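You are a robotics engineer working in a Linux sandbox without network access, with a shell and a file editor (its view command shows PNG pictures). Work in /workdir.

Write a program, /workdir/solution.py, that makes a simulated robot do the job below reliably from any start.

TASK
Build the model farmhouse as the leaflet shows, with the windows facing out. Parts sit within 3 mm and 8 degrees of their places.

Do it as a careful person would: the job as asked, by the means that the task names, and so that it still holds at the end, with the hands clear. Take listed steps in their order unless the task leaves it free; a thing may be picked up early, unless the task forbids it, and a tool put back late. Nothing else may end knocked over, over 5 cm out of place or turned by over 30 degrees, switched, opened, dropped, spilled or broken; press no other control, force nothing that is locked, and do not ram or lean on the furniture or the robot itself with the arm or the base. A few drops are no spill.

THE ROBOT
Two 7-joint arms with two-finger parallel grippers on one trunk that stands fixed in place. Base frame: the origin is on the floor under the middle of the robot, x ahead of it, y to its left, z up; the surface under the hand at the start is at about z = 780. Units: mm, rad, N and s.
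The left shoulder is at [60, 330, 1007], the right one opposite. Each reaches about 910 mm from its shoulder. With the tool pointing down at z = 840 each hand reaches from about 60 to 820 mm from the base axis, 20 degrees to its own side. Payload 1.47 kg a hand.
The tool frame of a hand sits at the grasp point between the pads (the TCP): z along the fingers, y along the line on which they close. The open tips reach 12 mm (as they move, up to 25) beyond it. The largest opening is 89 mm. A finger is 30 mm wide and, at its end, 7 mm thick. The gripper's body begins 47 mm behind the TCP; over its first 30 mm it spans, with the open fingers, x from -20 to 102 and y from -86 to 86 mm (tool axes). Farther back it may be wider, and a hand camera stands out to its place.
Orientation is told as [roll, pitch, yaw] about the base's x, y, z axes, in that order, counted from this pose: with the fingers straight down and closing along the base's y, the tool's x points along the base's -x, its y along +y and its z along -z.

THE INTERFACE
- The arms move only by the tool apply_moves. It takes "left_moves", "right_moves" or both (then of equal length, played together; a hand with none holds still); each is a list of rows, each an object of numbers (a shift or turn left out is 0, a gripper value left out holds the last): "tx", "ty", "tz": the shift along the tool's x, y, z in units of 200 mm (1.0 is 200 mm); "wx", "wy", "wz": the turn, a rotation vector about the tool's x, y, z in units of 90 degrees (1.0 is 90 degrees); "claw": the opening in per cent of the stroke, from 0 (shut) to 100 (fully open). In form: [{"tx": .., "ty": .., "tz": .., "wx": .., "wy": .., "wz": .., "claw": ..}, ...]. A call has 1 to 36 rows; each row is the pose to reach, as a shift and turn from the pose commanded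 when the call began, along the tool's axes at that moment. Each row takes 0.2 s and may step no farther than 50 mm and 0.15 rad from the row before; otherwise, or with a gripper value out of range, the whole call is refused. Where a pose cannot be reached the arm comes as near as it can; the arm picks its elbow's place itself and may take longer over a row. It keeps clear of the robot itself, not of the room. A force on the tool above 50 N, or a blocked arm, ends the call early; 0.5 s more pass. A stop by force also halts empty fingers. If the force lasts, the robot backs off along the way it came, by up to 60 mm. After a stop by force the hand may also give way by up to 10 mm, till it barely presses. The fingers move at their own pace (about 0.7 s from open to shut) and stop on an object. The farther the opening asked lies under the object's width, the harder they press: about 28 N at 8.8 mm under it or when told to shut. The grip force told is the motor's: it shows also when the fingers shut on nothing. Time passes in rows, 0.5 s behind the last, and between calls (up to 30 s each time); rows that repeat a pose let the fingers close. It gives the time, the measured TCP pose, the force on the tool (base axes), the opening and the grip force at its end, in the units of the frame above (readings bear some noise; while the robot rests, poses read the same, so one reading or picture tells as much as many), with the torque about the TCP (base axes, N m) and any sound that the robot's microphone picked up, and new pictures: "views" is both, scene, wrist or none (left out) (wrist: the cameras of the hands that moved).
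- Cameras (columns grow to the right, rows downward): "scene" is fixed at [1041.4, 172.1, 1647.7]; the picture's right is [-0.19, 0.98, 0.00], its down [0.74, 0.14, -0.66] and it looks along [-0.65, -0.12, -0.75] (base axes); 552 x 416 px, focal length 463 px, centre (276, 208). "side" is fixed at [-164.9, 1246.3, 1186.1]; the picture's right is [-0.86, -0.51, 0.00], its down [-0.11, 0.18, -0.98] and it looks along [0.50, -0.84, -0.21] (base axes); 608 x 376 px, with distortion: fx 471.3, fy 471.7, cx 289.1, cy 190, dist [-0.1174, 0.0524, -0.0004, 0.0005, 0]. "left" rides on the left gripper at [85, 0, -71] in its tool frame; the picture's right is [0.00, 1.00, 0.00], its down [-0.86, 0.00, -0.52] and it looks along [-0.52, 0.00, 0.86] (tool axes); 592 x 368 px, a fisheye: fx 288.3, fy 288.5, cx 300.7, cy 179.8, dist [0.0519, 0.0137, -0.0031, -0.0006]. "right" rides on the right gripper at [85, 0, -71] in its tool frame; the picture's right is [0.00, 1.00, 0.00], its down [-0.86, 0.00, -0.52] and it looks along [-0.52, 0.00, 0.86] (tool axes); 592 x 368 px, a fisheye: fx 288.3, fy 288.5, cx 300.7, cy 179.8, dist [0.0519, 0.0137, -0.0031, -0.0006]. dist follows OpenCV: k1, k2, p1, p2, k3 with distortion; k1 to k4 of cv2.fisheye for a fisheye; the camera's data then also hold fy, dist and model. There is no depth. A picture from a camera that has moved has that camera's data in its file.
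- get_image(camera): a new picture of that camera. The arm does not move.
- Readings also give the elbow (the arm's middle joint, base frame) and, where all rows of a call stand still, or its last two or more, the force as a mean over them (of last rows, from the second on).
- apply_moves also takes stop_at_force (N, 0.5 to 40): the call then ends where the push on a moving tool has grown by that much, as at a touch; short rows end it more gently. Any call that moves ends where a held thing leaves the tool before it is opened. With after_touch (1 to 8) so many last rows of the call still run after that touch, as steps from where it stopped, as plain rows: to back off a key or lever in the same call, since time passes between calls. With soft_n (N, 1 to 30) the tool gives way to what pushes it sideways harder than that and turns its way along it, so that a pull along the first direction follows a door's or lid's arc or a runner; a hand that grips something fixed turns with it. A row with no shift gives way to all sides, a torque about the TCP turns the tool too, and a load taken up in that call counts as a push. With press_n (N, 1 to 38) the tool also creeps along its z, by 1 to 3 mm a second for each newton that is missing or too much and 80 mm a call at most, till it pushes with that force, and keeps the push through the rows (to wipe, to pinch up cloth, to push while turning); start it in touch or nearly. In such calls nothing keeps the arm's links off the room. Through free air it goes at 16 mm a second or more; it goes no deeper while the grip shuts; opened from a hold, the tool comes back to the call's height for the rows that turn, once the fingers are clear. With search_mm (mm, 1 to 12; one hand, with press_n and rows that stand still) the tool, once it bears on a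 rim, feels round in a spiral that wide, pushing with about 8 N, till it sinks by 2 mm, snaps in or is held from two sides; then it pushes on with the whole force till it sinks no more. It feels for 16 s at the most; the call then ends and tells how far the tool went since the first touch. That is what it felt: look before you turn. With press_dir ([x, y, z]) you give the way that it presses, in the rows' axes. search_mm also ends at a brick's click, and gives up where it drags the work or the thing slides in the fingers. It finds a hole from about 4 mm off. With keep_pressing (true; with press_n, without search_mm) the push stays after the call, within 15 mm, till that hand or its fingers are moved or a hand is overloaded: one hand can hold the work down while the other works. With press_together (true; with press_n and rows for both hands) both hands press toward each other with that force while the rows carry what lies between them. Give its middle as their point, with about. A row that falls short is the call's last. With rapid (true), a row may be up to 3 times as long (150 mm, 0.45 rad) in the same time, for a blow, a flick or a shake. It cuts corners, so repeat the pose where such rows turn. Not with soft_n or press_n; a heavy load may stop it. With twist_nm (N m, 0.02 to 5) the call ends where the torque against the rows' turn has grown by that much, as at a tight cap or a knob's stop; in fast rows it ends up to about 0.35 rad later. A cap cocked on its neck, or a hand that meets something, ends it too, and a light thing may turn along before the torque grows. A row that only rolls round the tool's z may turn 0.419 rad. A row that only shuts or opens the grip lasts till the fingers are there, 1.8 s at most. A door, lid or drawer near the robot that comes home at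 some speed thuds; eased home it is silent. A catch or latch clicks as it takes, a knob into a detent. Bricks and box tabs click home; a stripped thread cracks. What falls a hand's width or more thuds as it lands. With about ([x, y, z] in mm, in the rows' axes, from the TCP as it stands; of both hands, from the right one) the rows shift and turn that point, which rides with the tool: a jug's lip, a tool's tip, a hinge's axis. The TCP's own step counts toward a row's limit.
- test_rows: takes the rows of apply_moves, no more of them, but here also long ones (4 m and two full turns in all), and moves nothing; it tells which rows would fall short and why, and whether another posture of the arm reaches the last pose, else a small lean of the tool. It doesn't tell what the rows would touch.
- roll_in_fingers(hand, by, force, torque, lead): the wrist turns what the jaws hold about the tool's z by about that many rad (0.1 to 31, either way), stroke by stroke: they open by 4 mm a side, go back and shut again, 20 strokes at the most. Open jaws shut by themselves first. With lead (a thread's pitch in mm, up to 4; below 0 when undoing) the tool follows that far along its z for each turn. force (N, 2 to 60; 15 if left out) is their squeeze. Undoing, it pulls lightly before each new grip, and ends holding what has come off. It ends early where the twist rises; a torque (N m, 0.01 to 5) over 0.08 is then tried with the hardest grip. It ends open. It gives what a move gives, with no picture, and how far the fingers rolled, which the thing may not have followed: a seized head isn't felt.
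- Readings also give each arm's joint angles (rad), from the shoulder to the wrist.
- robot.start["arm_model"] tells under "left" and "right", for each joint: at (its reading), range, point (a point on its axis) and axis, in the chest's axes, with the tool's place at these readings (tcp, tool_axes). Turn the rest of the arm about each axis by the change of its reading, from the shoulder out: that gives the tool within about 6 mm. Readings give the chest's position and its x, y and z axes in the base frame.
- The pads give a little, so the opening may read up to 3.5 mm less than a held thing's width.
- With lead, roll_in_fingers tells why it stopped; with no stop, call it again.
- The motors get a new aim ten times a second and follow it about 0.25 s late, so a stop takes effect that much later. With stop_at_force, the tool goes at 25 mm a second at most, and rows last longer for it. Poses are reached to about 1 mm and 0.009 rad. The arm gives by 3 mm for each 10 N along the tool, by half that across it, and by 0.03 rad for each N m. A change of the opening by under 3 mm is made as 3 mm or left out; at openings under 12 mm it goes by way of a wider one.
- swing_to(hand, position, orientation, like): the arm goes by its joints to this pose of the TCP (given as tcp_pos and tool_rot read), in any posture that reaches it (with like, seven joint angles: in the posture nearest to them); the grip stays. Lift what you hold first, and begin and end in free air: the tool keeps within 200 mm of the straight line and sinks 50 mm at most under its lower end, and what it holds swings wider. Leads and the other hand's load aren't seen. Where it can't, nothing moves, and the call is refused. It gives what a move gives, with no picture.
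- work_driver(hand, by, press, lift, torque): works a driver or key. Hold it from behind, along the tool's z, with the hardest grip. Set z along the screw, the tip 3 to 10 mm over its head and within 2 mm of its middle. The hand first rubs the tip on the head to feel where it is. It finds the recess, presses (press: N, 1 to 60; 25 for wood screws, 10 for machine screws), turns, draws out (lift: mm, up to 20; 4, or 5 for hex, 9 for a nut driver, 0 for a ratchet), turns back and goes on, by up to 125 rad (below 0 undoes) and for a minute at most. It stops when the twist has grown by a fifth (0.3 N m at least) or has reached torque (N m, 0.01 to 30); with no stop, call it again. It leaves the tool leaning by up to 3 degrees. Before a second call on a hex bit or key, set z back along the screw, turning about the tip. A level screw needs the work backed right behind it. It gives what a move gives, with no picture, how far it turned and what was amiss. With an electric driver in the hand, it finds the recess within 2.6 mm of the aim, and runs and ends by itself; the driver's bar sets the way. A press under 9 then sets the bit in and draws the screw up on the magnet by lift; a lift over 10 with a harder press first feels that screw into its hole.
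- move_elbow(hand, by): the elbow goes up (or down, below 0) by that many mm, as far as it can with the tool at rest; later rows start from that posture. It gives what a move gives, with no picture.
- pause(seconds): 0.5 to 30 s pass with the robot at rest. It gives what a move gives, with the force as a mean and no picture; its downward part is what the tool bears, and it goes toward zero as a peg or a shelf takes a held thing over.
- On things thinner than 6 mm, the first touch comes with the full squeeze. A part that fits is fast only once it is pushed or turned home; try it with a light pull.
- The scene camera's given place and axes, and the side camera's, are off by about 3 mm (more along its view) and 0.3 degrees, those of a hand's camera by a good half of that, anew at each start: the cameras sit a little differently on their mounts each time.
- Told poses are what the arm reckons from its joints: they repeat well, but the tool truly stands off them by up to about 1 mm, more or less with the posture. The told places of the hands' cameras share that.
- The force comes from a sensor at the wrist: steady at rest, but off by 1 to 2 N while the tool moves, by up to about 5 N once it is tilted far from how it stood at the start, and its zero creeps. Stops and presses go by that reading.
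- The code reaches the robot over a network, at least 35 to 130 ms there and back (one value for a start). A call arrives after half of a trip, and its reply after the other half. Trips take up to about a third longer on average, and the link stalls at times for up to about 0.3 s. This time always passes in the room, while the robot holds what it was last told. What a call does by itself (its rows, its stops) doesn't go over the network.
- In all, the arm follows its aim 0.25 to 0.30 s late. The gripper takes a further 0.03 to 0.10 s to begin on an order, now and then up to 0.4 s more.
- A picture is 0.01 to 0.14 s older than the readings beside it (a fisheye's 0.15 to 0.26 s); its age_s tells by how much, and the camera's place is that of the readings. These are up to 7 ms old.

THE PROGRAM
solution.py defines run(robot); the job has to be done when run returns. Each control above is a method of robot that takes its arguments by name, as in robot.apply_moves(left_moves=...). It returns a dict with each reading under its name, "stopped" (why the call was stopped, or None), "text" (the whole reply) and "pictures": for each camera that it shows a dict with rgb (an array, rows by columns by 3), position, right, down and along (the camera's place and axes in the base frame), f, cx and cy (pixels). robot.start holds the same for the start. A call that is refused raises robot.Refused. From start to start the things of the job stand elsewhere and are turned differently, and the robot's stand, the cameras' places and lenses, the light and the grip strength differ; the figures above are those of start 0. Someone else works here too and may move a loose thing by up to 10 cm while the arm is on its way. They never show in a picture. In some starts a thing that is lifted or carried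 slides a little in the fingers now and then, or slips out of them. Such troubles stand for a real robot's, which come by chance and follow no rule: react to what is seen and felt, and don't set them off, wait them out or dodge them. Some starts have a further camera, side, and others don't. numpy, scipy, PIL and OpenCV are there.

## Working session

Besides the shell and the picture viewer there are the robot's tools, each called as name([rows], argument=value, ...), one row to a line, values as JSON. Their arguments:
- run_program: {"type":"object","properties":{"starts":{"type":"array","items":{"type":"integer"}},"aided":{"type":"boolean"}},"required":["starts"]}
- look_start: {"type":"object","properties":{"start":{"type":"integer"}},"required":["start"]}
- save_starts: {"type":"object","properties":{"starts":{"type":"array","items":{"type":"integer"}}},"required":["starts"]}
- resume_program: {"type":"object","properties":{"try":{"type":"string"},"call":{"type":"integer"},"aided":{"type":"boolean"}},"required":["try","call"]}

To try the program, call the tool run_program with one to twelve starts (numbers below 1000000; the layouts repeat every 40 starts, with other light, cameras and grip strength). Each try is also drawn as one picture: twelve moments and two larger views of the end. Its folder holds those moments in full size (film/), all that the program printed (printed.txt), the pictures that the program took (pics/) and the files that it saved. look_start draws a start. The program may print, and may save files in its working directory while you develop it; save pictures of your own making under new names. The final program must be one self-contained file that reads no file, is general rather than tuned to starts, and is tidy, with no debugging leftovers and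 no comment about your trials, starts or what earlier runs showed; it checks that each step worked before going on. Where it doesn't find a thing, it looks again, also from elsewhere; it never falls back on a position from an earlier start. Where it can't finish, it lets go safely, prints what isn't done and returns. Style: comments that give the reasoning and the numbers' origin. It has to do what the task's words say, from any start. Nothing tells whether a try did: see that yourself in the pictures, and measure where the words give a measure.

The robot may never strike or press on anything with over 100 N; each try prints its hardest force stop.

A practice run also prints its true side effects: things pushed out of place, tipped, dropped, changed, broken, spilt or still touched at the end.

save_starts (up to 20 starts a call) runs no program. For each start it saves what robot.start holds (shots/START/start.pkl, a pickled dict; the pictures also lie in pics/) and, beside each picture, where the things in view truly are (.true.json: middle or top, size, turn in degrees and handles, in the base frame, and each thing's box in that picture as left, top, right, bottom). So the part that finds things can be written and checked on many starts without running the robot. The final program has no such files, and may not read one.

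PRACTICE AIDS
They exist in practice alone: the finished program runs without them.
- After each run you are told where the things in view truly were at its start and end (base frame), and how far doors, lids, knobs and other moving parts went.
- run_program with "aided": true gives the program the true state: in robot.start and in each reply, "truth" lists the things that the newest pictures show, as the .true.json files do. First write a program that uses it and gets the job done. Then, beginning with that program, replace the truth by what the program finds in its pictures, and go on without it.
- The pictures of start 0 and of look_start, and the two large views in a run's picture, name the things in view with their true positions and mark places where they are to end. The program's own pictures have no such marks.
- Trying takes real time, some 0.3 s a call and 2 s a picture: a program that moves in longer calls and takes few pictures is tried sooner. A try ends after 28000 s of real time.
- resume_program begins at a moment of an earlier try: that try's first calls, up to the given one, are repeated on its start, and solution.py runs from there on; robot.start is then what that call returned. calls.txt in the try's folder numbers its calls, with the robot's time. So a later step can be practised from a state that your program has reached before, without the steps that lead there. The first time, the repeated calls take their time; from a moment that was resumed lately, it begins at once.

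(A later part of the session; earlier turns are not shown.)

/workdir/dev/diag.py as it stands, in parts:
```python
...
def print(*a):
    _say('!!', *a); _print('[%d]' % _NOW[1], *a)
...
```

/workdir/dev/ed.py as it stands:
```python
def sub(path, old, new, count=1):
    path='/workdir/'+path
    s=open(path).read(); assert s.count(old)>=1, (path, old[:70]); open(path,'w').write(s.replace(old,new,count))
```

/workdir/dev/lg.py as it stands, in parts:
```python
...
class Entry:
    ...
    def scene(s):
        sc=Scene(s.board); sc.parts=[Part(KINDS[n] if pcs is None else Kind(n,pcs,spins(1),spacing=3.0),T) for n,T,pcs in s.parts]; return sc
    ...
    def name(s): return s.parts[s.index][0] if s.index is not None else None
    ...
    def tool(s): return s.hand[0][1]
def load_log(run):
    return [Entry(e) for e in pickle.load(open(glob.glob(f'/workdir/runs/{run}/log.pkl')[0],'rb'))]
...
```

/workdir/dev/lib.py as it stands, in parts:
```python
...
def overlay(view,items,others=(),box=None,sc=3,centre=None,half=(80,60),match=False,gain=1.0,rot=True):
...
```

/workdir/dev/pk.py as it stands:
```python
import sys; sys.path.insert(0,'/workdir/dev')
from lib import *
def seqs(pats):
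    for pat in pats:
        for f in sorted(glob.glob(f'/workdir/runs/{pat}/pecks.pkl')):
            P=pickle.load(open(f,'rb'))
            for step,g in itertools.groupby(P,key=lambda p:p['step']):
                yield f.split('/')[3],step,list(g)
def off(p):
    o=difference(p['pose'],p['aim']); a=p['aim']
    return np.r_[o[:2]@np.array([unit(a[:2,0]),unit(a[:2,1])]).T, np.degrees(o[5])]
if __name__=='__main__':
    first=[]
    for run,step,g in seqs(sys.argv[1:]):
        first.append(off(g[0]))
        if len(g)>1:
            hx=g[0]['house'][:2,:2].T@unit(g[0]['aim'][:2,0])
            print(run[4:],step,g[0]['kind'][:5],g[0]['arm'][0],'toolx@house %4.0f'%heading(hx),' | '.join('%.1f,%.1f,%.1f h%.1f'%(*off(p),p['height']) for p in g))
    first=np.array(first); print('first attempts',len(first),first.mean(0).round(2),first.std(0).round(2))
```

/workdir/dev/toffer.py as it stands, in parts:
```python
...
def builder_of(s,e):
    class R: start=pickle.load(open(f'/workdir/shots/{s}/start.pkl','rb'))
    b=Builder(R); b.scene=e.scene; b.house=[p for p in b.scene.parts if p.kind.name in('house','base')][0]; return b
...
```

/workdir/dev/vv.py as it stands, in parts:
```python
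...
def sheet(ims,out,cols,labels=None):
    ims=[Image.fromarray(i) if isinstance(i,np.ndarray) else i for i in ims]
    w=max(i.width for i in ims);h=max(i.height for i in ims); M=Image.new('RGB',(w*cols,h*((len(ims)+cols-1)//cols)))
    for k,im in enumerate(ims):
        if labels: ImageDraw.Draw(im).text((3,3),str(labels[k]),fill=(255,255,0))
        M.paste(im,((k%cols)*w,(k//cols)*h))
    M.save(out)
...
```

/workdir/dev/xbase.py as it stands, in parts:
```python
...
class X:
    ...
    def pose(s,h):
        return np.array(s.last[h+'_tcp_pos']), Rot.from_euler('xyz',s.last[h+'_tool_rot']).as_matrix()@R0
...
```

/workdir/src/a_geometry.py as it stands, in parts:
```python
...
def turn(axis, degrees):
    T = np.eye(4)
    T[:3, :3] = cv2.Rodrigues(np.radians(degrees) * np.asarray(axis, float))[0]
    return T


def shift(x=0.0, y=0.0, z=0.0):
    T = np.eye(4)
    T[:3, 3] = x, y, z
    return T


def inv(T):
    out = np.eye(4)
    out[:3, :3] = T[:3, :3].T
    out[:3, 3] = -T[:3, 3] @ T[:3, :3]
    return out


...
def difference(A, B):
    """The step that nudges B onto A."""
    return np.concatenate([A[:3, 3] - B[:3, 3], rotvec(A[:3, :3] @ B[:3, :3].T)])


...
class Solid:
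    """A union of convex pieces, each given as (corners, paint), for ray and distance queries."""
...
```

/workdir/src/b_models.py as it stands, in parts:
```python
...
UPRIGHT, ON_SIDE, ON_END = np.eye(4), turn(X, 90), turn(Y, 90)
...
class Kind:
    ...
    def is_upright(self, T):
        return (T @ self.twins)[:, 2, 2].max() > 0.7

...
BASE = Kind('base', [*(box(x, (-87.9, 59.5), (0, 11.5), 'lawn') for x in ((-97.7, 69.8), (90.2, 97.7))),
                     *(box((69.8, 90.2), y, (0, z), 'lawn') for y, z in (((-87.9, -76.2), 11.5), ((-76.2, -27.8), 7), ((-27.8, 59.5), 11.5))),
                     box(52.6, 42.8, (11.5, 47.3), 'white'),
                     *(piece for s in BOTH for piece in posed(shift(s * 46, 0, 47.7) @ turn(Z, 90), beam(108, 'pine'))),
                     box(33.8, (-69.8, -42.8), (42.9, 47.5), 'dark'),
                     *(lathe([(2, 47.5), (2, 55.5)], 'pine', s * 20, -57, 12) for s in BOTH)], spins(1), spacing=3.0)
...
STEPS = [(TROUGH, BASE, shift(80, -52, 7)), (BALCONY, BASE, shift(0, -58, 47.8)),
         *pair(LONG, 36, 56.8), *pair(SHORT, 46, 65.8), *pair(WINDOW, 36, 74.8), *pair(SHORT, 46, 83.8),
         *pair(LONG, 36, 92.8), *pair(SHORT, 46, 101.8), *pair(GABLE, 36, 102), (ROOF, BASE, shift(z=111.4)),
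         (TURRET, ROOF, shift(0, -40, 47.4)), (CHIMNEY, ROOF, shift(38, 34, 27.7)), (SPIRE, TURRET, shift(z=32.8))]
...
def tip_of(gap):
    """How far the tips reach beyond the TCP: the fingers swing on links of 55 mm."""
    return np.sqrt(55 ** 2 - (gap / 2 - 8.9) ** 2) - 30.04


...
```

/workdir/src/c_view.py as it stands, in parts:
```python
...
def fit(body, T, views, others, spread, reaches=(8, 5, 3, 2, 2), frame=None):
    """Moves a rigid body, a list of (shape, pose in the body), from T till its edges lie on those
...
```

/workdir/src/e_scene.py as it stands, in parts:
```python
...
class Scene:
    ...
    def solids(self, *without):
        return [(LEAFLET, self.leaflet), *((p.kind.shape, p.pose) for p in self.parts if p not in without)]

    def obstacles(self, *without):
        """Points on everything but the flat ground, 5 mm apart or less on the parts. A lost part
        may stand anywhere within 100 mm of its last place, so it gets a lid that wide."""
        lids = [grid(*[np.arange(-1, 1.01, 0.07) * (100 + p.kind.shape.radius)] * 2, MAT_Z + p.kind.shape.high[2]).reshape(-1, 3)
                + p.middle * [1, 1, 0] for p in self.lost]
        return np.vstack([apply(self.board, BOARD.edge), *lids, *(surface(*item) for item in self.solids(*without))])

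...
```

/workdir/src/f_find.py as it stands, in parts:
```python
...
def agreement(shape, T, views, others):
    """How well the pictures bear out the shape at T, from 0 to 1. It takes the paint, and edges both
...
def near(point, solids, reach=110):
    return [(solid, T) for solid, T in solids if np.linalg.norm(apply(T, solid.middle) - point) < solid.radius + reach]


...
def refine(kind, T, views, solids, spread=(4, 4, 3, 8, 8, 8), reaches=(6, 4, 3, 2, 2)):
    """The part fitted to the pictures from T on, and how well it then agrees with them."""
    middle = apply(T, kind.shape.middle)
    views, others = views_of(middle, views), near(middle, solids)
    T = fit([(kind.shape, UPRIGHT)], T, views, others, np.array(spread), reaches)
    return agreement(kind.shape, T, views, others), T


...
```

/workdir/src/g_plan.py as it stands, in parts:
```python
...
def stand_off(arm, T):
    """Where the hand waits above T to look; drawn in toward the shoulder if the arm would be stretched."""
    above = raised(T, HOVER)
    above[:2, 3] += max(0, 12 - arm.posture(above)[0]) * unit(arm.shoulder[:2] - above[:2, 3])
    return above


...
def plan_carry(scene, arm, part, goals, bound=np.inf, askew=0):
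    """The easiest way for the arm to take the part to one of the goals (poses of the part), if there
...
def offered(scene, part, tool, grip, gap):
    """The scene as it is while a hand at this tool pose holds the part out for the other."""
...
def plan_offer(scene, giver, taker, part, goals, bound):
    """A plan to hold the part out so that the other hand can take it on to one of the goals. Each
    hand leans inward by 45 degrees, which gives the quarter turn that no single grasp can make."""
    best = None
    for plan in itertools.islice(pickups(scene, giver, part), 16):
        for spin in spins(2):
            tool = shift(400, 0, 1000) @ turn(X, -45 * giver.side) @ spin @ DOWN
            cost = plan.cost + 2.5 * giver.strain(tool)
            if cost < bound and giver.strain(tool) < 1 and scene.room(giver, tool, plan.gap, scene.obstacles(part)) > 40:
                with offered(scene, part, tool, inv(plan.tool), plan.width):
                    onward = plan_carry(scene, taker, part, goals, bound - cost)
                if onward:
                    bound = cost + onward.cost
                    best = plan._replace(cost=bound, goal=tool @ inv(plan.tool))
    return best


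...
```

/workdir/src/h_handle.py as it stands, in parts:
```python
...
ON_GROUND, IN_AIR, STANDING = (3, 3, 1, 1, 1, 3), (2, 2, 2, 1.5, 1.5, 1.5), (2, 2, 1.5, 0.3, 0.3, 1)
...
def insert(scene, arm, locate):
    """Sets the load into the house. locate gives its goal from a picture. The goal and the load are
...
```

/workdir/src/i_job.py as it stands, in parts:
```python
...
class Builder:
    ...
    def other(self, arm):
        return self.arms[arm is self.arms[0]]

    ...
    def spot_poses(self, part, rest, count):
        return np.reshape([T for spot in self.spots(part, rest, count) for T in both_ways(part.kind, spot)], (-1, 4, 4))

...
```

```bash
cd /workdir && python - <<'E'
import sys; sys.path.insert(0,'dev')
from ed import sub
sub('src/g_plan.py',"scene.obstacles(part)) > 40:","scene.obstacles(part)) > 25:")
E
cat > dev/toffer2.py <<'E'
from toffer import *
for s,call in ((1,0),(2,0)):
    L=load_log(f'015_start{s}'); e=[e for e in L if e.what=='seat'][-1]; b=builder_of(s,e); sc=b.scene
    part=[p for p in sc.parts if not p.kind.is_upright(p.pose)][0]
    goals=b.spot_poses(part,UPRIGHT,4); print(s,part.kind.name,len(goals))
    for giver in b.arms:
        t=time.time(); taker=b.other(giver); p=plan_offer(sc,giver,taker,part,goals,40)
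        print(giver.name,p and (p.cost,p.tool[:3,3].round(),p.tool[:3,2].round(2),p.tool[:3,1].round(2),p.goal[2,:3].round(2)),time.time()-t)
        if p:
            with offered(sc,part,p.goal@p.tool,inv(p.tool),p.width):
                o=plan_carry(sc,taker,part,goals); T=part.pose@o.tool
                print('   taker',o.cost,o.gap,o.tool[:3,3].round(),o.tool[:3,2].round(2),'world',T[:3,3].round(),'x',T[:3,0].round(2),'z',T[:3,2].round(2), 'so',stand_off(taker,T)[:3,3].round())
E
cd dev && python toffer2.py
```

```text
1 long beam 16
left (np.float64(7.343044116324844), array([-14.,  24.,  -0.]), array([ 0.26, -0.97,  0.  ]), array([0., 0., 1.]), array([-0.18,  0.68,  0.71])) 4.006378889083862
   taker 5.798773446252778 22 [40.  0. 18.] [ 0.  0. -1.] world [446. -39. 986.] x [ 0.97 -0.18 -0.18] z [ 0.    0.71 -0.71] so [ 434.  -71. 1023.]
right (np.float64(11.42015743248919), array([-22.,  24.,  -0.]), array([ 0.5 , -0.87,  0.  ]), array([0., 0., 1.]), array([-0.35,  0.61, -0.71])) 2.652289628982544
   taker 5.926262916794131 22 [ 45.   0. -19.] [-0.26  0.    0.97] world [446.  52. 975.] x [ 0.84  0.16 -0.52] z [-0.22 -0.77 -0.59] so [ 427.   76. 1015.]
2 gable 8
left None 0.08618760108947754
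right (np.float64(9.455983284272424), array([ 0., 27., 20.]), array([-0., -1.,  0.]), array([-0., -0., -1.]), array([0.  , 0.71, 0.71])) 0.5211665630340576
   taker 5.5708489743345755 19.5 [-41.   0.  33.] [ 0.26  0.   -0.97] world [441.  28. 990.] x [ 0.97 -0.18 -0.18] z [-0.26 -0.68 -0.68] so [ 441.   64. 1025.]
```

```bash
cd /workdir && N=3 python dev/summ.py 014; N=3 python dev/summ.py 015 1 2; python dev/pk.py '014_start1[356]' | head -60
```

```text
== 0: 16 placed: tr1.0x2 ba1.2 lo0.5 lo-0.2 sh0.5 sh0.5 wi0.5x3 wi-0.3 sh-1.0 sh0.8x2 lo0.3 lo-0.2 sh0.3 sh1.0x3 ga0.8 ga-0.6
    [ 560|274] !! the house is no longer where it was
    [ 611|301] !! the house is no longer where it was
    [ 664|328] !! the house is no longer where it was
    [ 717|355] !! the house is no longer where it was
    [ 771|382] !! the house is no longer where it was
    [ 826|410] !! the house is no longer where it was
    [ 882|438] !! the house is no longer where it was
    [ 940|466] !! the house is no longer where it was
    [ 998|494] !! the house is no longer where it was
    [1057|522] !! the house is no longer where it was
    ...
    [1171|578] !! Not done: the roof could not be set in. Still to be set in: roof, turret, chimney, spire.
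    [1171|578] !! there is no place to lay the roof down
    [1171|578] END real 2166 cpu 79
== 13: 16 placed: tr0.3 ba0.6 lo0.2 lo1.1x7 sh0.5 sh-0.0x3 wi1.3x6 wi-1.9 sh0.9 sh-0.3 lo1.1x4 lo-0.3 sh0.1 sh-0.5 ga0.5 ga1.8
    [ 587|295] !! the house is no longer where it was
    [ 600|301] FIND 3 views; missing ['house']
    [ 645|327] FIND 12 views; missing ['house']
    [ 690|355] FIND 12 views; missing ['house', 'turret']
    [ 690|355] !! the house is not to be seen
    [ 708|363] FIND 3 views; missing ['house', 'turret']
    [ 750|389] FIND 12 views; missing ['house', 'turret', 'chimney']
    [ 803|417] FIND 12 views; missing ['house', 'turret', 'chimney']
    [ 803|417] !! the house is not to be seen
    [ 822|425] FIND 3 views; missing ['house', 'turret', 'chimney']
    ...
    [1816|975] !! Not done: the roof could not be set in. Still to be set in: roof, turret, chimney, spire.
    [1823|977] !! there is no place to lay the roof down
    [1823|977] END real 3308 cpu 235
== 15: 20 placed: tr-0.3 ba0.7 lo0.4 lo-0.5 sh0.5 sh0.3x5 wi-0.4 wi1.2 sh-0.2 sh-0.6 lo0.5 lo0.5x5 sh-0.6x2 sh1.6 ga0.1 ga-0.3 ro0.3 tu-0.5x5 ch-0.6 sp0.6
    [ 623|302]   load 0.23 -0.6 -0.0 0.6 / -0.0 0.1 0.0 gap 20.0
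    [ 700|341] END real 1382 cpu 61
== 16: 20 placed: tr-0.0 ba0.2 lo0.1 lo-0.2x2 sh-0.1 sh0.9 wi1.2 wi0.7 sh1.2 sh0.5g2 lo0.0 lo0.4 sh1.0 sh0.0 ga0.4 ga1.3 ro1.1 tu0.7 ch-1.2 sp1.2
    [ 342|163]   STOPPED stopped in row 7 (left hand): the held thing left the tool; the commanded pose is now the measured one
    [ 342|163] !! the left arm was stopped on its way (stopped in row 7 (left hand): the held thing left the tool; the commanded pose is now the measured 
    [ 678|332] END real 1284 cpu 60
    ...
    [ 342|163]   STOPPED stopped in row 7 (left hand): the held thing left the tool; the commanded pose is now the measured one
    [ 342|163] !! the left arm was stopped on its way (stopped in row 7 (left hand): the held thing left the tool; the commanded pose is now the measured 
    [ 678|332] END real 1284 cpu 60
== 1: 11 placed: tr-0.3 ba0.2 lo0.0 lo1.9x3 sh0.5x10 sh-0.3x2 wi0.2x3 wi0.3g2 sh-0.6 sh0.4 lo0.6x49g2
    [ 325|162] !! the window beam is no longer where it was
    [ 560|283] !! the long beam catches on the way into its place
    [ 606|309] EASE long beam 572 293 786 up 0.00 1.00 -0.00
    [ 635|325] EASE long beam 355 -8 798 up -0.00 1.00 0.00
    [ 657|339] EASE long beam 354 -9 799 up -0.00 1.00 0.00
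    [ 679|353] EASE long beam 354 -9 800 up -0.00 1.00 0.00
    [ 701|367] EASE long beam 354 -9 799 up -0.00 1.00 0.00
    [ 723|381] EASE long beam 354 -9 799 up -0.00 1.00 0.00
    [ 745|395] EASE long beam 354 -9 799 up -0.00 1.00 0.00
    [ 767|409] EASE long beam 354 -9 798 up -0.00 1.00 0.00
    ...
    [ 856|465] EASE long beam 354 -9 799 up -0.00 1.00 0.00
    [ 878|479] !! Not done: the long beam could not be set in. Still to be set in: long beam, short beam, short beam, gable, gable, roof, turret, chimney,
    [ 881|481] END real 1155 cpu 74
== 2: 15 placed: tr-0.4x4 ba0.9 lo0.3x8 lo-0.1x3 sh0.6x3 sh-0.2 wi1.1x3 wi1.1 sh-0.8 sh0.0 lo0.4 lo-0.3 sh-0.1 sh-0.1 ga0.7x2
    [ 612|295] EASE gable 399 -588 788 up 0.00 1.00 -0.00
    [ 624|300]   STOPPED stopped in row 1 (right hand): the held thing left the tool; the commanded pose is now the measured one
    [ 625|301] !! the fingers missed the gable
    [ 642|309] EASE gable 401 -583 787 up -0.00 1.00 -0.00
    [ 672|323] EASE gable 449 108 797 up 0.00 1.00 -0.00
    [ 695|337] EASE gable 450 108 797 up -0.00 1.00 -0.00
    [ 718|351] EASE gable 450 108 797 up -0.00 1.00 -0.00
    [ 741|365] EASE gable 449 108 797 up -0.00 1.00 -0.00
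    [ 764|379] EASE gable 449 107 797 up -0.00 1.00 -0.00
    [ 786|393] EASE gable 448 108 797 up -0.00 1.00 -0.00
    ...
    [ 878|449] EASE gable 449 108 797 up -0.00 1.00 -0.00
    [ 900|463] !! Not done: the gable could not be set in. Still to be set in: gable, roof, turret, chimney, spire.
    [ 905|465] END real 1023 cpu 84
start13 3 long  r toolx@house    0 0.4,-0.4,-0.0 h4.6 | 1.1,-0.3,0.1 h3.9 | -0.1,-0.2,-0.0 h4.4 | 0.1,0.1,-0.1 h3.9 | -0.4,0.1,-0.0 h4.6 | -0.0,-0.4,0.1 h4.2 | 0.7,0.5,0.1 h1.1
start13 5 short r toolx@house   90 0.1,-1.2,0.2 h3.0 | -0.3,0.4,-0.2 h3.0 | -0.5,0.7,-0.2 h-0.0
start13 6 windo r toolx@house  180 -0.6,0.3,0.1 h2.8 | 1.4,-0.5,0.1 h4.0 | 0.3,-0.5,0.1 h4.1 | -0.3,0.7,-0.4 h4.1 | -0.5,0.4,0.1 h4.0 | 0.9,-1.1,0.1 h1.3
start13 10 long  l toolx@house   -0 -0.8,-0.6,0.1 h3.9 | 1.2,0.2,0.1 h5.5 | 0.4,-0.8,0.1 h3.9 | -0.1,0.4,-0.4 h1.1
start15 5 short l toolx@house   90 0.6,-0.1,0.1 h3.0 | -0.1,0.1,-0.4 h3.1 | -0.3,1.6,0.1 h4.0 | -0.0,-0.8,0.1 h2.8 | 1.1,-0.6,0.1 h0.3
start15 11 long  l toolx@house   -0 0.1,-0.6,0.1 h3.4 | -0.5,0.3,0.2 h2.9 | -0.6,0.9,0.1 h3.2 | 0.6,-0.7,-0.4 h4.4 | 0.9,-0.5,0.2 h0.5
start15 12 short r toolx@house  -90 0.0,-0.4,-0.2 h2.3 | 1.0,-0.1,-0.2 h-0.6
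start15 17 turre r toolx@house -150 -0.6,-0.1,0.1 h8.5 | 1.5,-0.4,0.1 h9.3 | -0.2,-0.5,0.0 h8.4 | 0.5,0.9,0.1 h9.2 | -1.3,0.6,-0.3 h-0.5
start16 3 long  l toolx@house    0 0.3,-0.4,0.0 h3.0 | -0.3,0.4,-0.0 h-0.2
first attempts 56 [ 0.02 -0.07  0.01] [0.42 0.41 0.18]
```

```bash
cd /workdir && sed -n 128,206p runs/015_start1/diag.txt | cut -c1-150
```

```text
[ 418|213]   track 0.56 -0.1 -0.2 -0.1 / 0.1 0.0 0.2
[ 423|215]   peck 0.4 tool-xy 0.8 -0.4 yaw -0.1 row 17
[ 430|220]   track 0.54 0.1 0.3 0.5 / -0.1 -0.4 -0.1
[ 430|220]   seat short beam 0.64 max 1.2 z -1.0..0.5 slant 44
[ 430|220] PLACED short beam seen off by -0.4 0.4 -0.3 / -0.8 -0.3 -0.3 house 461.6 -141.6 789.7 -89.9
[ 433|222] GRASP right long beam at 358 293 797 cost 1.6 gap 22 tilt 15/15 lean 0 tip 1 0 -3 -> 425 -141 882 real 530
[ 438|224]   confirm long beam 0.40 -1.3 -1.0 -1.2 / 0.2 0.3 -0.1
[ 443|226]   lower -0.7 off 0.1 0.2 0.0 / 0.1 -0.2 -0.0 F 0.1 0.1 -0.6 -
[ 449|230]   load 0.34 0.1 0.2 0.5 / 0.0 -0.9 -0.2 gap 14.0
[ 449|230]   track 0.45 -0.1 -0.0 -0.1 / -0.0 0.1 -0.0
[ 452|231]   load 0.36 -0.1 -0.0 0.3 / 0.1 -0.1 0.0 gap 14.0
[ 452|231]   track 0.47 0.0 -0.9 -0.2 / -0.1 0.1 -0.2
[ 457|233]   peck 3.0 tool-xy -0.4 0.5 yaw -0.0 row 14
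[ 459|234]   peck 2.7 tool-xy 0.9 -0.2 yaw -0.1 row 9 
[ 461|235]   peck 3.0 tool-xy 0.6 -0.9 yaw -0.1 row 7 
[ 463|236]   peck 3.8 tool-xy -0.1 0.4 yaw -0.2 row 6 
[ 466|237]   peck 2.5 tool-xy -1.0 0.2 yaw 0.4 row 10
[ 467|238]   peck 2.9 tool-xy 1.2 -0.9 yaw -0.0 row 7 
[ 469|239]   peck 3.9 tool-xy 0.4 0.7 yaw -0.1 row 6 
[ 471|240]   peck 6.1 tool-xy -0.6 -0.5 yaw -0.1 row 6 
[ 473|241]   peck 6.2 tool-xy -1.1 1.0 yaw -0.2 row 8 
[ 475|242]   load 0.36 -0.1 -0.1 0.0 / 0.1 -0.1 0.0 gap 14.0
[ 475|242]   track 0.50 -0.0 -0.2 0.0 / 0.1 0.0 0.0
[ 479|244]   peck 2.8 tool-xy -0.3 0.5 yaw 0.3 row 14
[ 482|245]   peck 2.7 tool-xy 1.1 -0.6 yaw -0.2 row 8 
[ 484|246]   peck 3.6 tool-xy -0.7 -0.8 yaw -0.1 row 6 
[ 486|247]   peck 2.6 tool-xy 0.6 1.0 yaw 0.4 row 9 
[ 488|248]   peck 3.1 tool-xy -1.4 -0.1 yaw -0.1 row 7 
[ 490|249]   peck 3.1 tool-xy 0.8 -1.0 yaw -0.1 row 7 
[ 492|250]   peck 3.8 tool-xy 1.8 0.8 yaw -0.0 row 6 
[ 494|251]   peck 6.1 tool-xy -1.7 -1.0 yaw -0.0 row 6 
[ 496|252]   peck 6.8 tool-xy -0.4 1.1 yaw 0.5 row 6 
[ 498|253]   peck 7.5 tool-xy 1.2 -0.2 yaw -0.2 row 7 
[ 500|254]   peck 6.0 tool-xy 0.2 -1.3 yaw -0.2 row 9 
[ 502|255]   peck 7.3 tool-xy -0.2 1.5 yaw -0.2 row 6 
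[ 504|256]   peck 6.2 tool-xy -1.7 -0.1 yaw 0.3 row 8 
[ 506|257]   load 0.38 0.0 0.0 -0.0 / 0.0 -0.0 -0.0 gap 14.0
[ 506|257]   track 0.48 0.2 0.2 -0.1 / 0.4 -0.1 -0.1
[ 510|259]   peck 5.9 tool-xy 0.1 0.4 yaw 0.1 row 10
[ 512|260]   peck 3.6 tool-xy 0.9 0.1 yaw 0.1 row 10
[ 515|261]   peck 3.3 tool-xy 0.5 -0.8 yaw 0.1 row 9 
[ 517|262]   peck 4.1 tool-xy -0.1 0.7 yaw -0.5 row 6 
[ 519|263]   peck 3.7 tool-xy -0.6 0.1 yaw 0.1 row 9 
[ 521|264]   peck 3.5 tool-xy 0.3 -0.8 yaw 0.1 row 8 
[ 523|265]   peck 3.8 tool-xy 0.9 0.4 yaw 0.1 row 6 
[ 525|266]   peck 3.2 tool-xy -0.4 -0.9 yaw 0.1 row 8 
[ 527|267]   peck 3.7 tool-xy -1.2 0.7 yaw 0.1 row 6 
[ 530|268]   peck 2.8 tool-xy 1.4 0.1 yaw -0.4 row 9 
[ 532|269]   peck 3.4 tool-xy 0.1 -1.3 yaw 0.2 row 7 
[ 533|270]   peck 4.4 tool-xy 0.2 1.0 yaw 0.1 row 6 
[ 535|271]   peck 5.7 tool-xy -1.8 0.6 yaw -0.4 row 6 
[ 537|272]   peck 7.9 tool-xy 1.6 -0.8 yaw 0.1 row 6 
[ 540|273]   peck 6.4 tool-xy 1.2 0.5 yaw 0.1 row 9 
[ 542|274]   peck 3.7 tool-xy 1.4 -1.2 yaw 0.1 row 10
[ 544|275]   peck 5.1 tool-xy 0.0 1.6 yaw 0.1 row 6 
[ 546|276]   peck 3.7 tool-xy -0.2 -2.0 yaw 0.0 row 9 
[ 548|277]   peck 5.2 tool-xy -1.2 2.2 yaw 0.1 row 7 
[ 551|278]   peck 3.1 tool-xy -1.3 -1.4 yaw -0.0 row 9 
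[ 552|279]   peck 4.1 tool-xy -2.0 0.3 yaw 0.1 row 6 
[ 555|280]   peck 3.6 tool-xy 1.7 -1.1 yaw 0.1 row 8 
[ 556|281]   peck 5.2 tool-xy 1.4 1.5 yaw -0.4 row 6 
[ 558|282]   peck 7.1 tool-xy -1.9 -1.4 yaw -0.0 row 7 
[ 560|283]   peck 7.3 tool-xy -1.7 1.6 yaw 0.1 row 7 
[ 560|283] !! the long beam catches on the way into its place
[ 567|286]   load 0.40 -0.1 -0.1 0.3 / 0.0 -0.2 0.1 gap 14.0
[ 572|288]   lower 1.7 off -0.3 -0.0 -0.0 / 0.1 0.3 0.2 F 0.3 0.2 -0.1 stopped in row 11
[ 577|292]   confirm long beam 0.60 0.8 -0.1 -2.1 / -0.0 -0.3 -0.1
[ 577|292] GRASP right long beam at 429 7 798 cost 0.4 gap 22 tilt 0/0 lean 0 tip 0 0 -7 -> 425 -142 881 real 819
[ 579|294]   confirm long beam 0.63 -0.2 0.1 -0.3 / -0.0 -0.4 0.1
[ 583|296]   lower 0.8 off -0.2 0.9 0.0 / -0.1 0.2 -0.0 F 0.1 0.5 -1.0 -
[ 590|300]   load 0.50 -0.3 -0.0 0.3 / 0.0 0.3 0.0 gap 14.0
[ 590|300]   track 0.48 0.0 -0.0 0.0 / -0.0 -0.0 -0.0
[ 592|301]   load 0.50 0.2 0.1 -0.3 / 0.0 0.1 0.0 gap 14.0
[ 592|301]   track 0.50 0.1 0.1 -0.5 / 0.0 0.0 -0.0
[ 598|303]   peck 3.2 tool-xy 0.4 -0.7 yaw 0.2 row 15
[ 600|304]   peck 0.6 tool-xy 0.5 0.3 yaw -0.3 row 10
[ 606|309]   track 0.48 0.0 -0.2 0.4 / -0.1 0.1 0.1
[ 606|309]   seat long beam 0.36 max 0.9 z -0.3..-0.1 slant 45
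[ 606|309] PLACED long beam seen off by 0.3 -0.3 -0.2 / 0.6 -0.0 -0.4 house 460.6 -143.1 788.5 -90.0
```

```bash
cd /workdir && cat > dev/tref.py <<'E'
from lg import *
for run in sys.argv[1:]:
    L=load_log(run); print(run); last=None
    T=[e for e in L if e.what=='track']; seats={e.call for e in L if e.what=='seat'}
    by=collections.defaultdict(list)
    for e in T: by[e.step].append(e)
    for step,es in by.items():
        if step<2 or step>16: continue
        e=[e for e in es if e.call not in seats][-1]; v=e.view; h=e.part; loose=e.scene.solids(h)
        P=refine(h.kind,h.pose,[v],loose,STANDING)[1]
        walls=Solid(h.kind.shape.pieces[len(BASE.shape.pieces):])
        B=fit([(BASE.shape,UPRIGHT)],P,[v],[(walls,P),*near(P[:3,3],loose)],np.array(STANDING),(4,3,2,2))
        top=shift(z=STEPS[step][2][2,3]); d=difference(inv(P)@B@top,top)
        print(step,STEPS[step][0].name[:5],'house',(P@top)[:2,3].round(1),'%.1f'%P[2,3],'base-compound',d[:3].round(1),np.degrees(d[3:]).round(1))
E
cd dev && python tref.py 014_start15 014_start16 015_start19 2>&1 | cut -c1-110
```

```text
014_start15
2 long  house [4.15e+02 3.00e-01] 789.3 base-compound [-0.  0.  0.] [-0.1 -0.  -0. ]
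3 long  house [ 4.159e+02 -3.000e-01] 790.0 base-compound [-0.   0.1  0. ] [ 0.  -0.  -0.1]
4 short house [ 4.157e+02 -1.000e-01] 789.5 base-compound [-0.1 -0.2  0.1] [-0.  -0.1 -0.1]
5 short house [4.159e+02 2.000e-01] 789.1 base-compound [ 0.  -0.   0.7] [-0.  -0.1 -0.1]
6 windo house [415.2  -0. ] 789.8 base-compound [-0.  -0.2 -0.1] [ 0.1  0.1 -0.1]
7 windo house [ 4.161e+02 -1.000e-01] 789.9 base-compound [-0.1 -0.2 -0. ] [ 0.2 -0.  -0.1]
8 short house [414.7  -0.6] 789.6 base-compound [-0.2 -0.5 -0.4] [ 0.3 -0.1 -0. ]
9 short house [ 4.147e+02 -1.000e-01] 790.0 base-compound [-0.1 -0.5 -0.4] [ 0.3 -0.   0. ]
10 long  house [ 4.162e+02 -3.000e-01] 789.5 base-compound [-0.6 -0.4 -0.5] [ 0.2 -0.   0.1]
11 long  house [ 4.16e+02 -3.00e-01] 789.4 base-compound [ 0.4 -0.   1. ] [ 0.1  0.3 -0.1]
12 short house [414.6  -1.1] 789.3 base-compound [-0.4 -0.5  0.4] [ 0.3 -0.1  0. ]
13 short house [ 4.142e+02 -1.000e-01] 789.3 base-compound [-0.1 -0.9  0.6] [ 0.5 -0.1  0. ]
14 gable house [415.1  -0.5] 789.0 base-compound [-0.2  0.2  0.7] [-0.1 -0.1 -0.1]
15 gable house [ 4.153e+02 -3.000e-01] 789.4 base-compound [-0.2 -0.   0.8] [ 0.   0.  -0.3]
16 roof house [414.5  -0.9] 789.4 base-compound [ 0.1 -0.  -0.1] [ 0.  0. -0.]
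014_start16
2 long  house [514.8  50.1] 789.8 base-compound [ 0.1  0.1 -0. ] [-0.1 -0.1  0.1]
3 long  house [515.2  50.3] 789.9 base-compound [ 0. -0. -0.] [ 0.1 -0.1 -0. ]
4 short house [514.9  50.5] 789.9 base-compound [ 0.4 -0.3 -0.1] [0.2 0.2 0. ]
5 short house [515.3  50.7] 789.2 base-compound [ 0.1 -0.1  0.6] [-0. -0.  0.]
6 windo house [514.6  50.9] 790.3 base-compound [ 0.4 -0.1  0. ] [ 0.1  0.2 -0.1]
7 windo house [516.   49.9] 789.8 base-compound [ 0.3 -0.4  0.5] [ 0.3  0.2 -0. ]
8 short house [515.3  50.6] 789.1 base-compound [ 0.1 -0.2  0.2] [-0.1  0.  -0. ]
9 short house [515.6  50. ] 789.7 base-compound [-0.  -0.2  0.5] [ 0.  -0.   0.1]
10 long  house [515.1  49.8] 790.5 base-compound [-0.1 -0.3 -0.1] [ 0.2 -0.1 -0. ]
11 long  house [516.2  49.9] 789.5 base-compound [ 0.  -0.2  0.3] [ 0.2 -0.1 -0.2]
12 short house [515.9  50. ] 788.7 base-compound [ 0.3 -0.2  0.8] [ 0.1  0.1 -0. ]
13 short house [515.4  49.8] 789.1 base-compound [ 0.4 -0.4 -0.2] [0.2 0.1 0. ]
14 gable house [516.   49.4] 789.6 base-compound [-0.1 -0.3  0.5] [ 0.2 -0.2  0.1]
15 gable house [516.4  49.5] 789.7 base-compound [-0.  -0.3  0.9] [0.1 0.  0.1]
16 roof house [514.5  50.2] 788.8 base-compound [0.3 0.1 0.2] [-0.  0. -0.]
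015_start19
2 long  house [559.1 -79.4] 790.0 base-compound [0.1 0.  0. ] [-0.   0.   0.1]
3 long  house [559.6 -79.9] 789.5 base-compound [-0.1 -0.2  0.2] [ 0.2 -0.  -0. ]
4 short house [559.5 -79.8] 789.2 base-compound [-0.1 -0.1  0.2] [ 0.  -0.1 -0. ]
5 short house [559.7 -79.7] 789.8 base-compound [ 0.2 -0.3  0.2] [ 0.2  0.1 -0.1]
6 windo house [559.6 -78.7] 789.4 base-compound [ 0.3  0.  -0.5] [-0.   0.2  0. ]
7 windo house [560.  -79.1] 789.5 base-compound [ 0.3 -0.1 -0.5] [ 0.   0.2 -0. ]
8 short house [560.1 -79.5] 789.4 base-compound [ 0.5 -0.5  0.2] [0.3 0.3 0. ]
9 short house [560.1 -78.9] 788.6 base-compound [ 0.  -0.4  0.5] [ 0.3 -0.  -0.1]
10 long  house [559.9 -79.1] 789.0 base-compound [-0.1 -0.3 -0.2] [ 0.2 -0.1  0.1]
11 long  house [559.7 -79.7] 789.7 base-compound [-0.1  0.1 -0.3] [-0.1 -0.1 -0.1]
12 short house [560.6 -79.7] 789.2 base-compound [ 0.4 -0.4  0.6] [0.2 0.3 0.2]
13 short house [560.4 -78.9] 788.3 base-compound [-0.3 -0.4  0.8] [ 0.1 -0.2  0.3]
14 gable house [554.1 -80.9] 788.6 base-compound [-0.3 -0.1 -0.2] [-0.1 -0.2 -0.3]
```

```bash
cd /workdir/dev && rm -f /tmp/a.png && cat > /tmp/v.py <<'E'
import sys; sys.path.insert(0,'/workdir/dev')
from lg import *
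L=load_log('015_start1'); ims=[];lab=[]
for c,what in ((224,'confirm'),(242,'load'),(301,'load')):
    e=[e for e in L if e.call==c and e.what==what][0]; v=e.view
    T=e.part.pose
    if what=='confirm': T=refine(e.part.kind,T,[v],e.scene.solids(e.part),ON_GROUND)[1]
    ims.append(overlay(v,[(e.part.kind.shape,T)],e.scene.solids(e.part),centre=e.part.middle,half=(75,130),sc=3,gain=1.3)); lab.append(f'{c} {what}')
sheet(ims,'/tmp/a.png',3,lab)
E
python /tmp/v.py; grep -h "  lower" /workdir/runs/015_start[12]/diag.txt | grep stopped | cut -c1-90 | head -24
```

```text
[ 572|288]   lower 1.7 off -0.3 -0.0 -0.0 / 0.1 0.3 0.2 F 0.3 0.2 -0.1 stopped in row 11
[ 619|315]   lower 2.2 off 1.0 -0.5 0.0 / -0.2 -0.3 0.1 F 0.4 -0.4 -0.2 stopped in row 14
[ 630|321]   lower 1.2 off 0.7 0.2 -0.0 / 0.2 0.2 -0.0 F 0.0 -0.5 -0.4 stopped in row 11
[ 652|335]   lower 2.2 off 0.1 -0.6 -0.0 / 0.0 0.3 0.1 F -0.1 -0.5 0.0 stopped in row 11
[ 674|349]   lower 2.7 off 0.1 -0.9 -0.0 / 0.0 0.2 -0.2 F 0.0 -0.9 -0.2 stopped in row 10
[ 696|363]   lower 2.7 off 0.4 -0.6 -0.0 / -0.2 0.1 -0.1 F -0.4 -0.7 -0.1 stopped in row 1
[ 718|377]   lower 2.5 off -0.2 -0.3 -0.0 / -0.2 -0.0 0.3 F -0.1 -0.6 -0.2 stopped in row 
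[ 740|391]   lower 2.8 off -0.2 -0.4 -0.0 / -0.5 0.3 0.3 F 0.0 -0.8 -0.1 stopped in row 11
[ 762|405]   lower 1.9 off 0.0 -0.4 -0.0 / -0.3 -0.3 0.2 F 0.0 -0.4 0.0 stopped in row 11
[ 784|419]   lower 1.6 off 0.0 -0.6 -0.0 / 0.2 -0.3 -0.3 F -0.2 -0.3 0.0 stopped in row 12
[ 806|433]   lower 2.6 off 1.0 -0.4 -0.0 / -0.0 0.4 0.2 F -0.2 -0.8 -0.1 stopped in row 10
[ 828|447]   lower 2.0 off 0.5 -0.6 -0.0 / -0.2 -0.2 0.2 F 0.0 -0.8 -0.2 stopped in row 11
[ 851|461]   lower 1.9 off -0.3 -0.4 -0.0 / 0.2 0.0 -0.3 F -0.2 0.1 0.3 stopped in row 11
[ 873|475]   lower 1.9 off -0.0 0.5 0.0 / 0.1 0.1 -0.1 F -0.1 -0.6 -0.2 stopped in row 11
[ 666|319]   lower 0.9 off 0.2 0.1 -0.0 / 0.2 -0.3 -0.3 F 0.0 -0.2 -0.1 stopped in row 12
[ 690|333]   lower 1.0 off 0.7 0.4 -0.0 / -0.1 -0.2 0.0 F 0.0 -0.4 -0.1 stopped in row 12
[ 713|347]   lower 0.7 off 0.4 0.2 -0.0 / 0.2 -0.2 -0.0 F 0.2 0.2 -0.5 stopped in row 13
[ 736|361]   lower 0.7 off 0.2 -0.1 -0.0 / 0.2 -0.1 0.3 F 0.1 -0.1 -0.4 stopped in row 12
[ 758|375]   lower 1.0 off 0.1 -0.4 -0.0 / 0.2 0.0 -0.2 F 0.0 -0.2 -0.4 stopped in row 12
[ 781|389]   lower 1.1 off -0.4 0.2 0.0 / -0.4 0.2 0.3 F -0.4 -0.4 -0.3 stopped in row 12
[ 804|403]   lower 1.2 off -0.4 0.1 0.0 / -0.2 -0.2 -0.2 F -0.1 0.0 -0.4 stopped in row 11
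[ 827|417]   lower 1.0 off 0.6 -0.2 -0.0 / -0.1 0.2 0.0 F -0.3 -0.3 0.0 stopped in row 12
[ 849|431]   lower 0.9 off -0.1 -0.4 0.0 / -0.1 0.3 -0.0 F -0.5 -0.2 0.0 stopped in row 12
[ 872|445]   lower 0.8 off 0.1 0.2 -0.0 / -0.0 0.0 -0.4 F -0.3 0.0 -0.2 stopped in row 13
```

View /tmp/a.png

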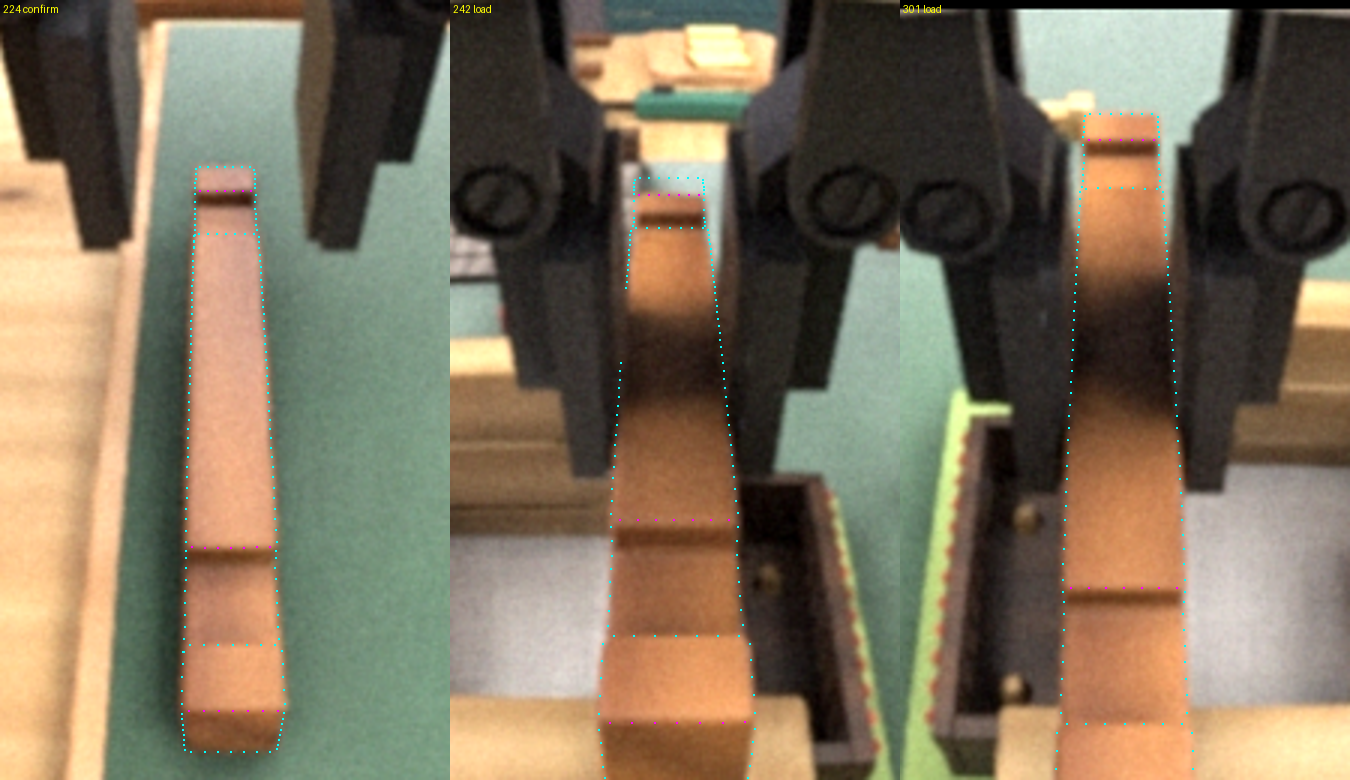

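```bash
cd /workdir/dev && cat > tload.py <<'E'
from lg import *
W={'long beam':14,'short beam':14,'window beam':15.3,'gable':14,'trough':18,'balcony':72,'roof':16,'turret':20,'chimney':19.4,'spire':24.8}
for run in sys.argv[1:]:
    L=load_log(run); seen=set()
    for e in L:
        if e.what!='load' or e.index is None: continue
        key=(e.step,e.name,round(e.call/12))
        if (e.step,e.name) in seen: continue
        seen.add((e.step,e.name))
        v=e.view; shape=e.part.kind.shape; tool=e.tool; grip=inv(tool)@e.part.pose; pads=shift(z=tip_of(W[e.name])-7)
        def fitted(slide,spread,reaches):
            start=tool@pads@slide@inv(pads)@grip
            T=fit([(shape,UPRIGHT)],start,[v],[],np.array(spread),reaches,tool@pads)
            return agreement(shape,T,[v],[]),T
        s0,T0=fitted(UPRIGHT,(1,0.4,1,0.3,1.5,0.3),(4,3,2,2))
        R=[fitted(shift(x,0,z)@turn(Y,a),(3,0.4,3,0.3,6,0.3),(7,5,3,2,2)) for x,z,a in itertools.product((0,-6,6),(0,5),(0,-12,12))]
        R2=[fitted(shift(x,0,z)@turn(Y,a),(1.5,0.4,1.5,0.3,2,0.3),(3,2,2,2)) for x,z,a in itertools.product((0,-2,2),(0,-2,2),(0,-2,2))]
        def d(T):
            m=shift(*shape.middle); q=difference(inv(tool)@T@m,grip@m); return '%5.1f %5.1f %5.1f'%(q[0],q[2],np.degrees(q[4]))
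        s1,T1=max(R,key=first); s2,T2=max(R2,key=first)
        flag='*' if max(s1,s2)>1.1*s0 else ' '
        if flag=='*' or len(sys.argv)==2: print(run[4:],e.call,e.name[:5].ljust(5),'%.2f'%s0,d(T0),'| %.2f'%s1,d(T1),'| %.2f'%s2,d(T2),flag)
E
python tload.py 015_start1; python tload.py 015_start2 015_start20 014_start15 014_start16 014_start13 014_start0
```

```text
start1 36 troug 0.45  -0.9   1.0   0.4 | 0.47  -1.9   1.9   9.9 | 0.47  -1.1   1.3   1.5  
start1 54 balco 0.41  -1.0   0.7  -0.1 | 0.41  -1.1   0.8  -0.1 | 0.41  -1.1   0.8  -0.1  
start1 70 long  0.42   0.2   0.2   0.9 | 0.42   0.2   0.2   1.0 | 0.43  -0.3   0.8   0.6  
start1 86 long  0.43  -0.2  -0.7   0.8 | 0.44   0.5   1.3   3.7 | 0.46  -0.8  -0.0   0.3  
start1 104 short 0.50  -0.5   0.5   0.1 | 0.50  -0.6   0.6   0.0 | 0.50  -0.7   0.8  -0.1  
start1 131 short 0.48  -0.4   0.9  -0.0 | 0.48  -0.5   1.1  -0.2 | 0.49  -0.6   1.3  -0.3  
start1 148 windo 0.38  -0.5   0.7   0.1 | 0.39  -0.8   1.3   0.2 | 0.39  -0.7   1.3   0.2  
start1 180 windo 0.42  -0.5   1.3  -0.3 | 0.46  -0.1   1.6  -1.0 | 0.46   0.2   1.1  -0.6  
start1 196 short 0.43   0.0   0.6  -0.4 | 0.43  -0.1   0.7  -0.5 | 0.43  -0.0   0.6  -0.3  
start1 212 short 0.49  -0.3   0.5   0.1 | 0.49  -0.4   0.6  -0.0 | 0.49  -0.5   0.9  -0.2  
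start1 230 long  0.34   0.1   0.5  -0.9 | 0.37   0.5   2.6   0.7 | 0.37   0.8   2.1   0.9 *
start1 319 long  0.49   0.9  -0.7   1.2 | 0.49   1.0  -0.9   1.4 | 0.49   0.9  -0.7   1.2  
start2 36 troug 0.32  -0.6  -0.1  -0.8 | 0.37  -1.7   0.8   7.8 | 0.33  -1.6   1.0   0.2 *
start20 136 short 0.39  -0.1   2.1  -0.2 | 0.56  -0.5   3.7   0.3 | 0.56  -0.4   3.7   0.3 *
start20 227 short 0.24  -0.3   1.8  -1.1 | 0.37  -0.9   4.1  -0.1 | 0.36  -0.6   3.7   0.1 *
start20 345 gable 0.23  -0.0   0.9  -2.6 | 0.54   1.3   5.9   1.5 | 0.38   0.2   1.6  -4.1 *
start13 38 troug 0.29  -0.3   0.6  -0.1 | 0.40  -1.4   2.1   9.5 | 0.39  -0.2   1.3   1.0 *
start13 279 gable 0.53   0.5   0.5  -0.4 | 0.60   1.4   0.2   0.4 | 0.60   1.5   0.2   0.5 *
```

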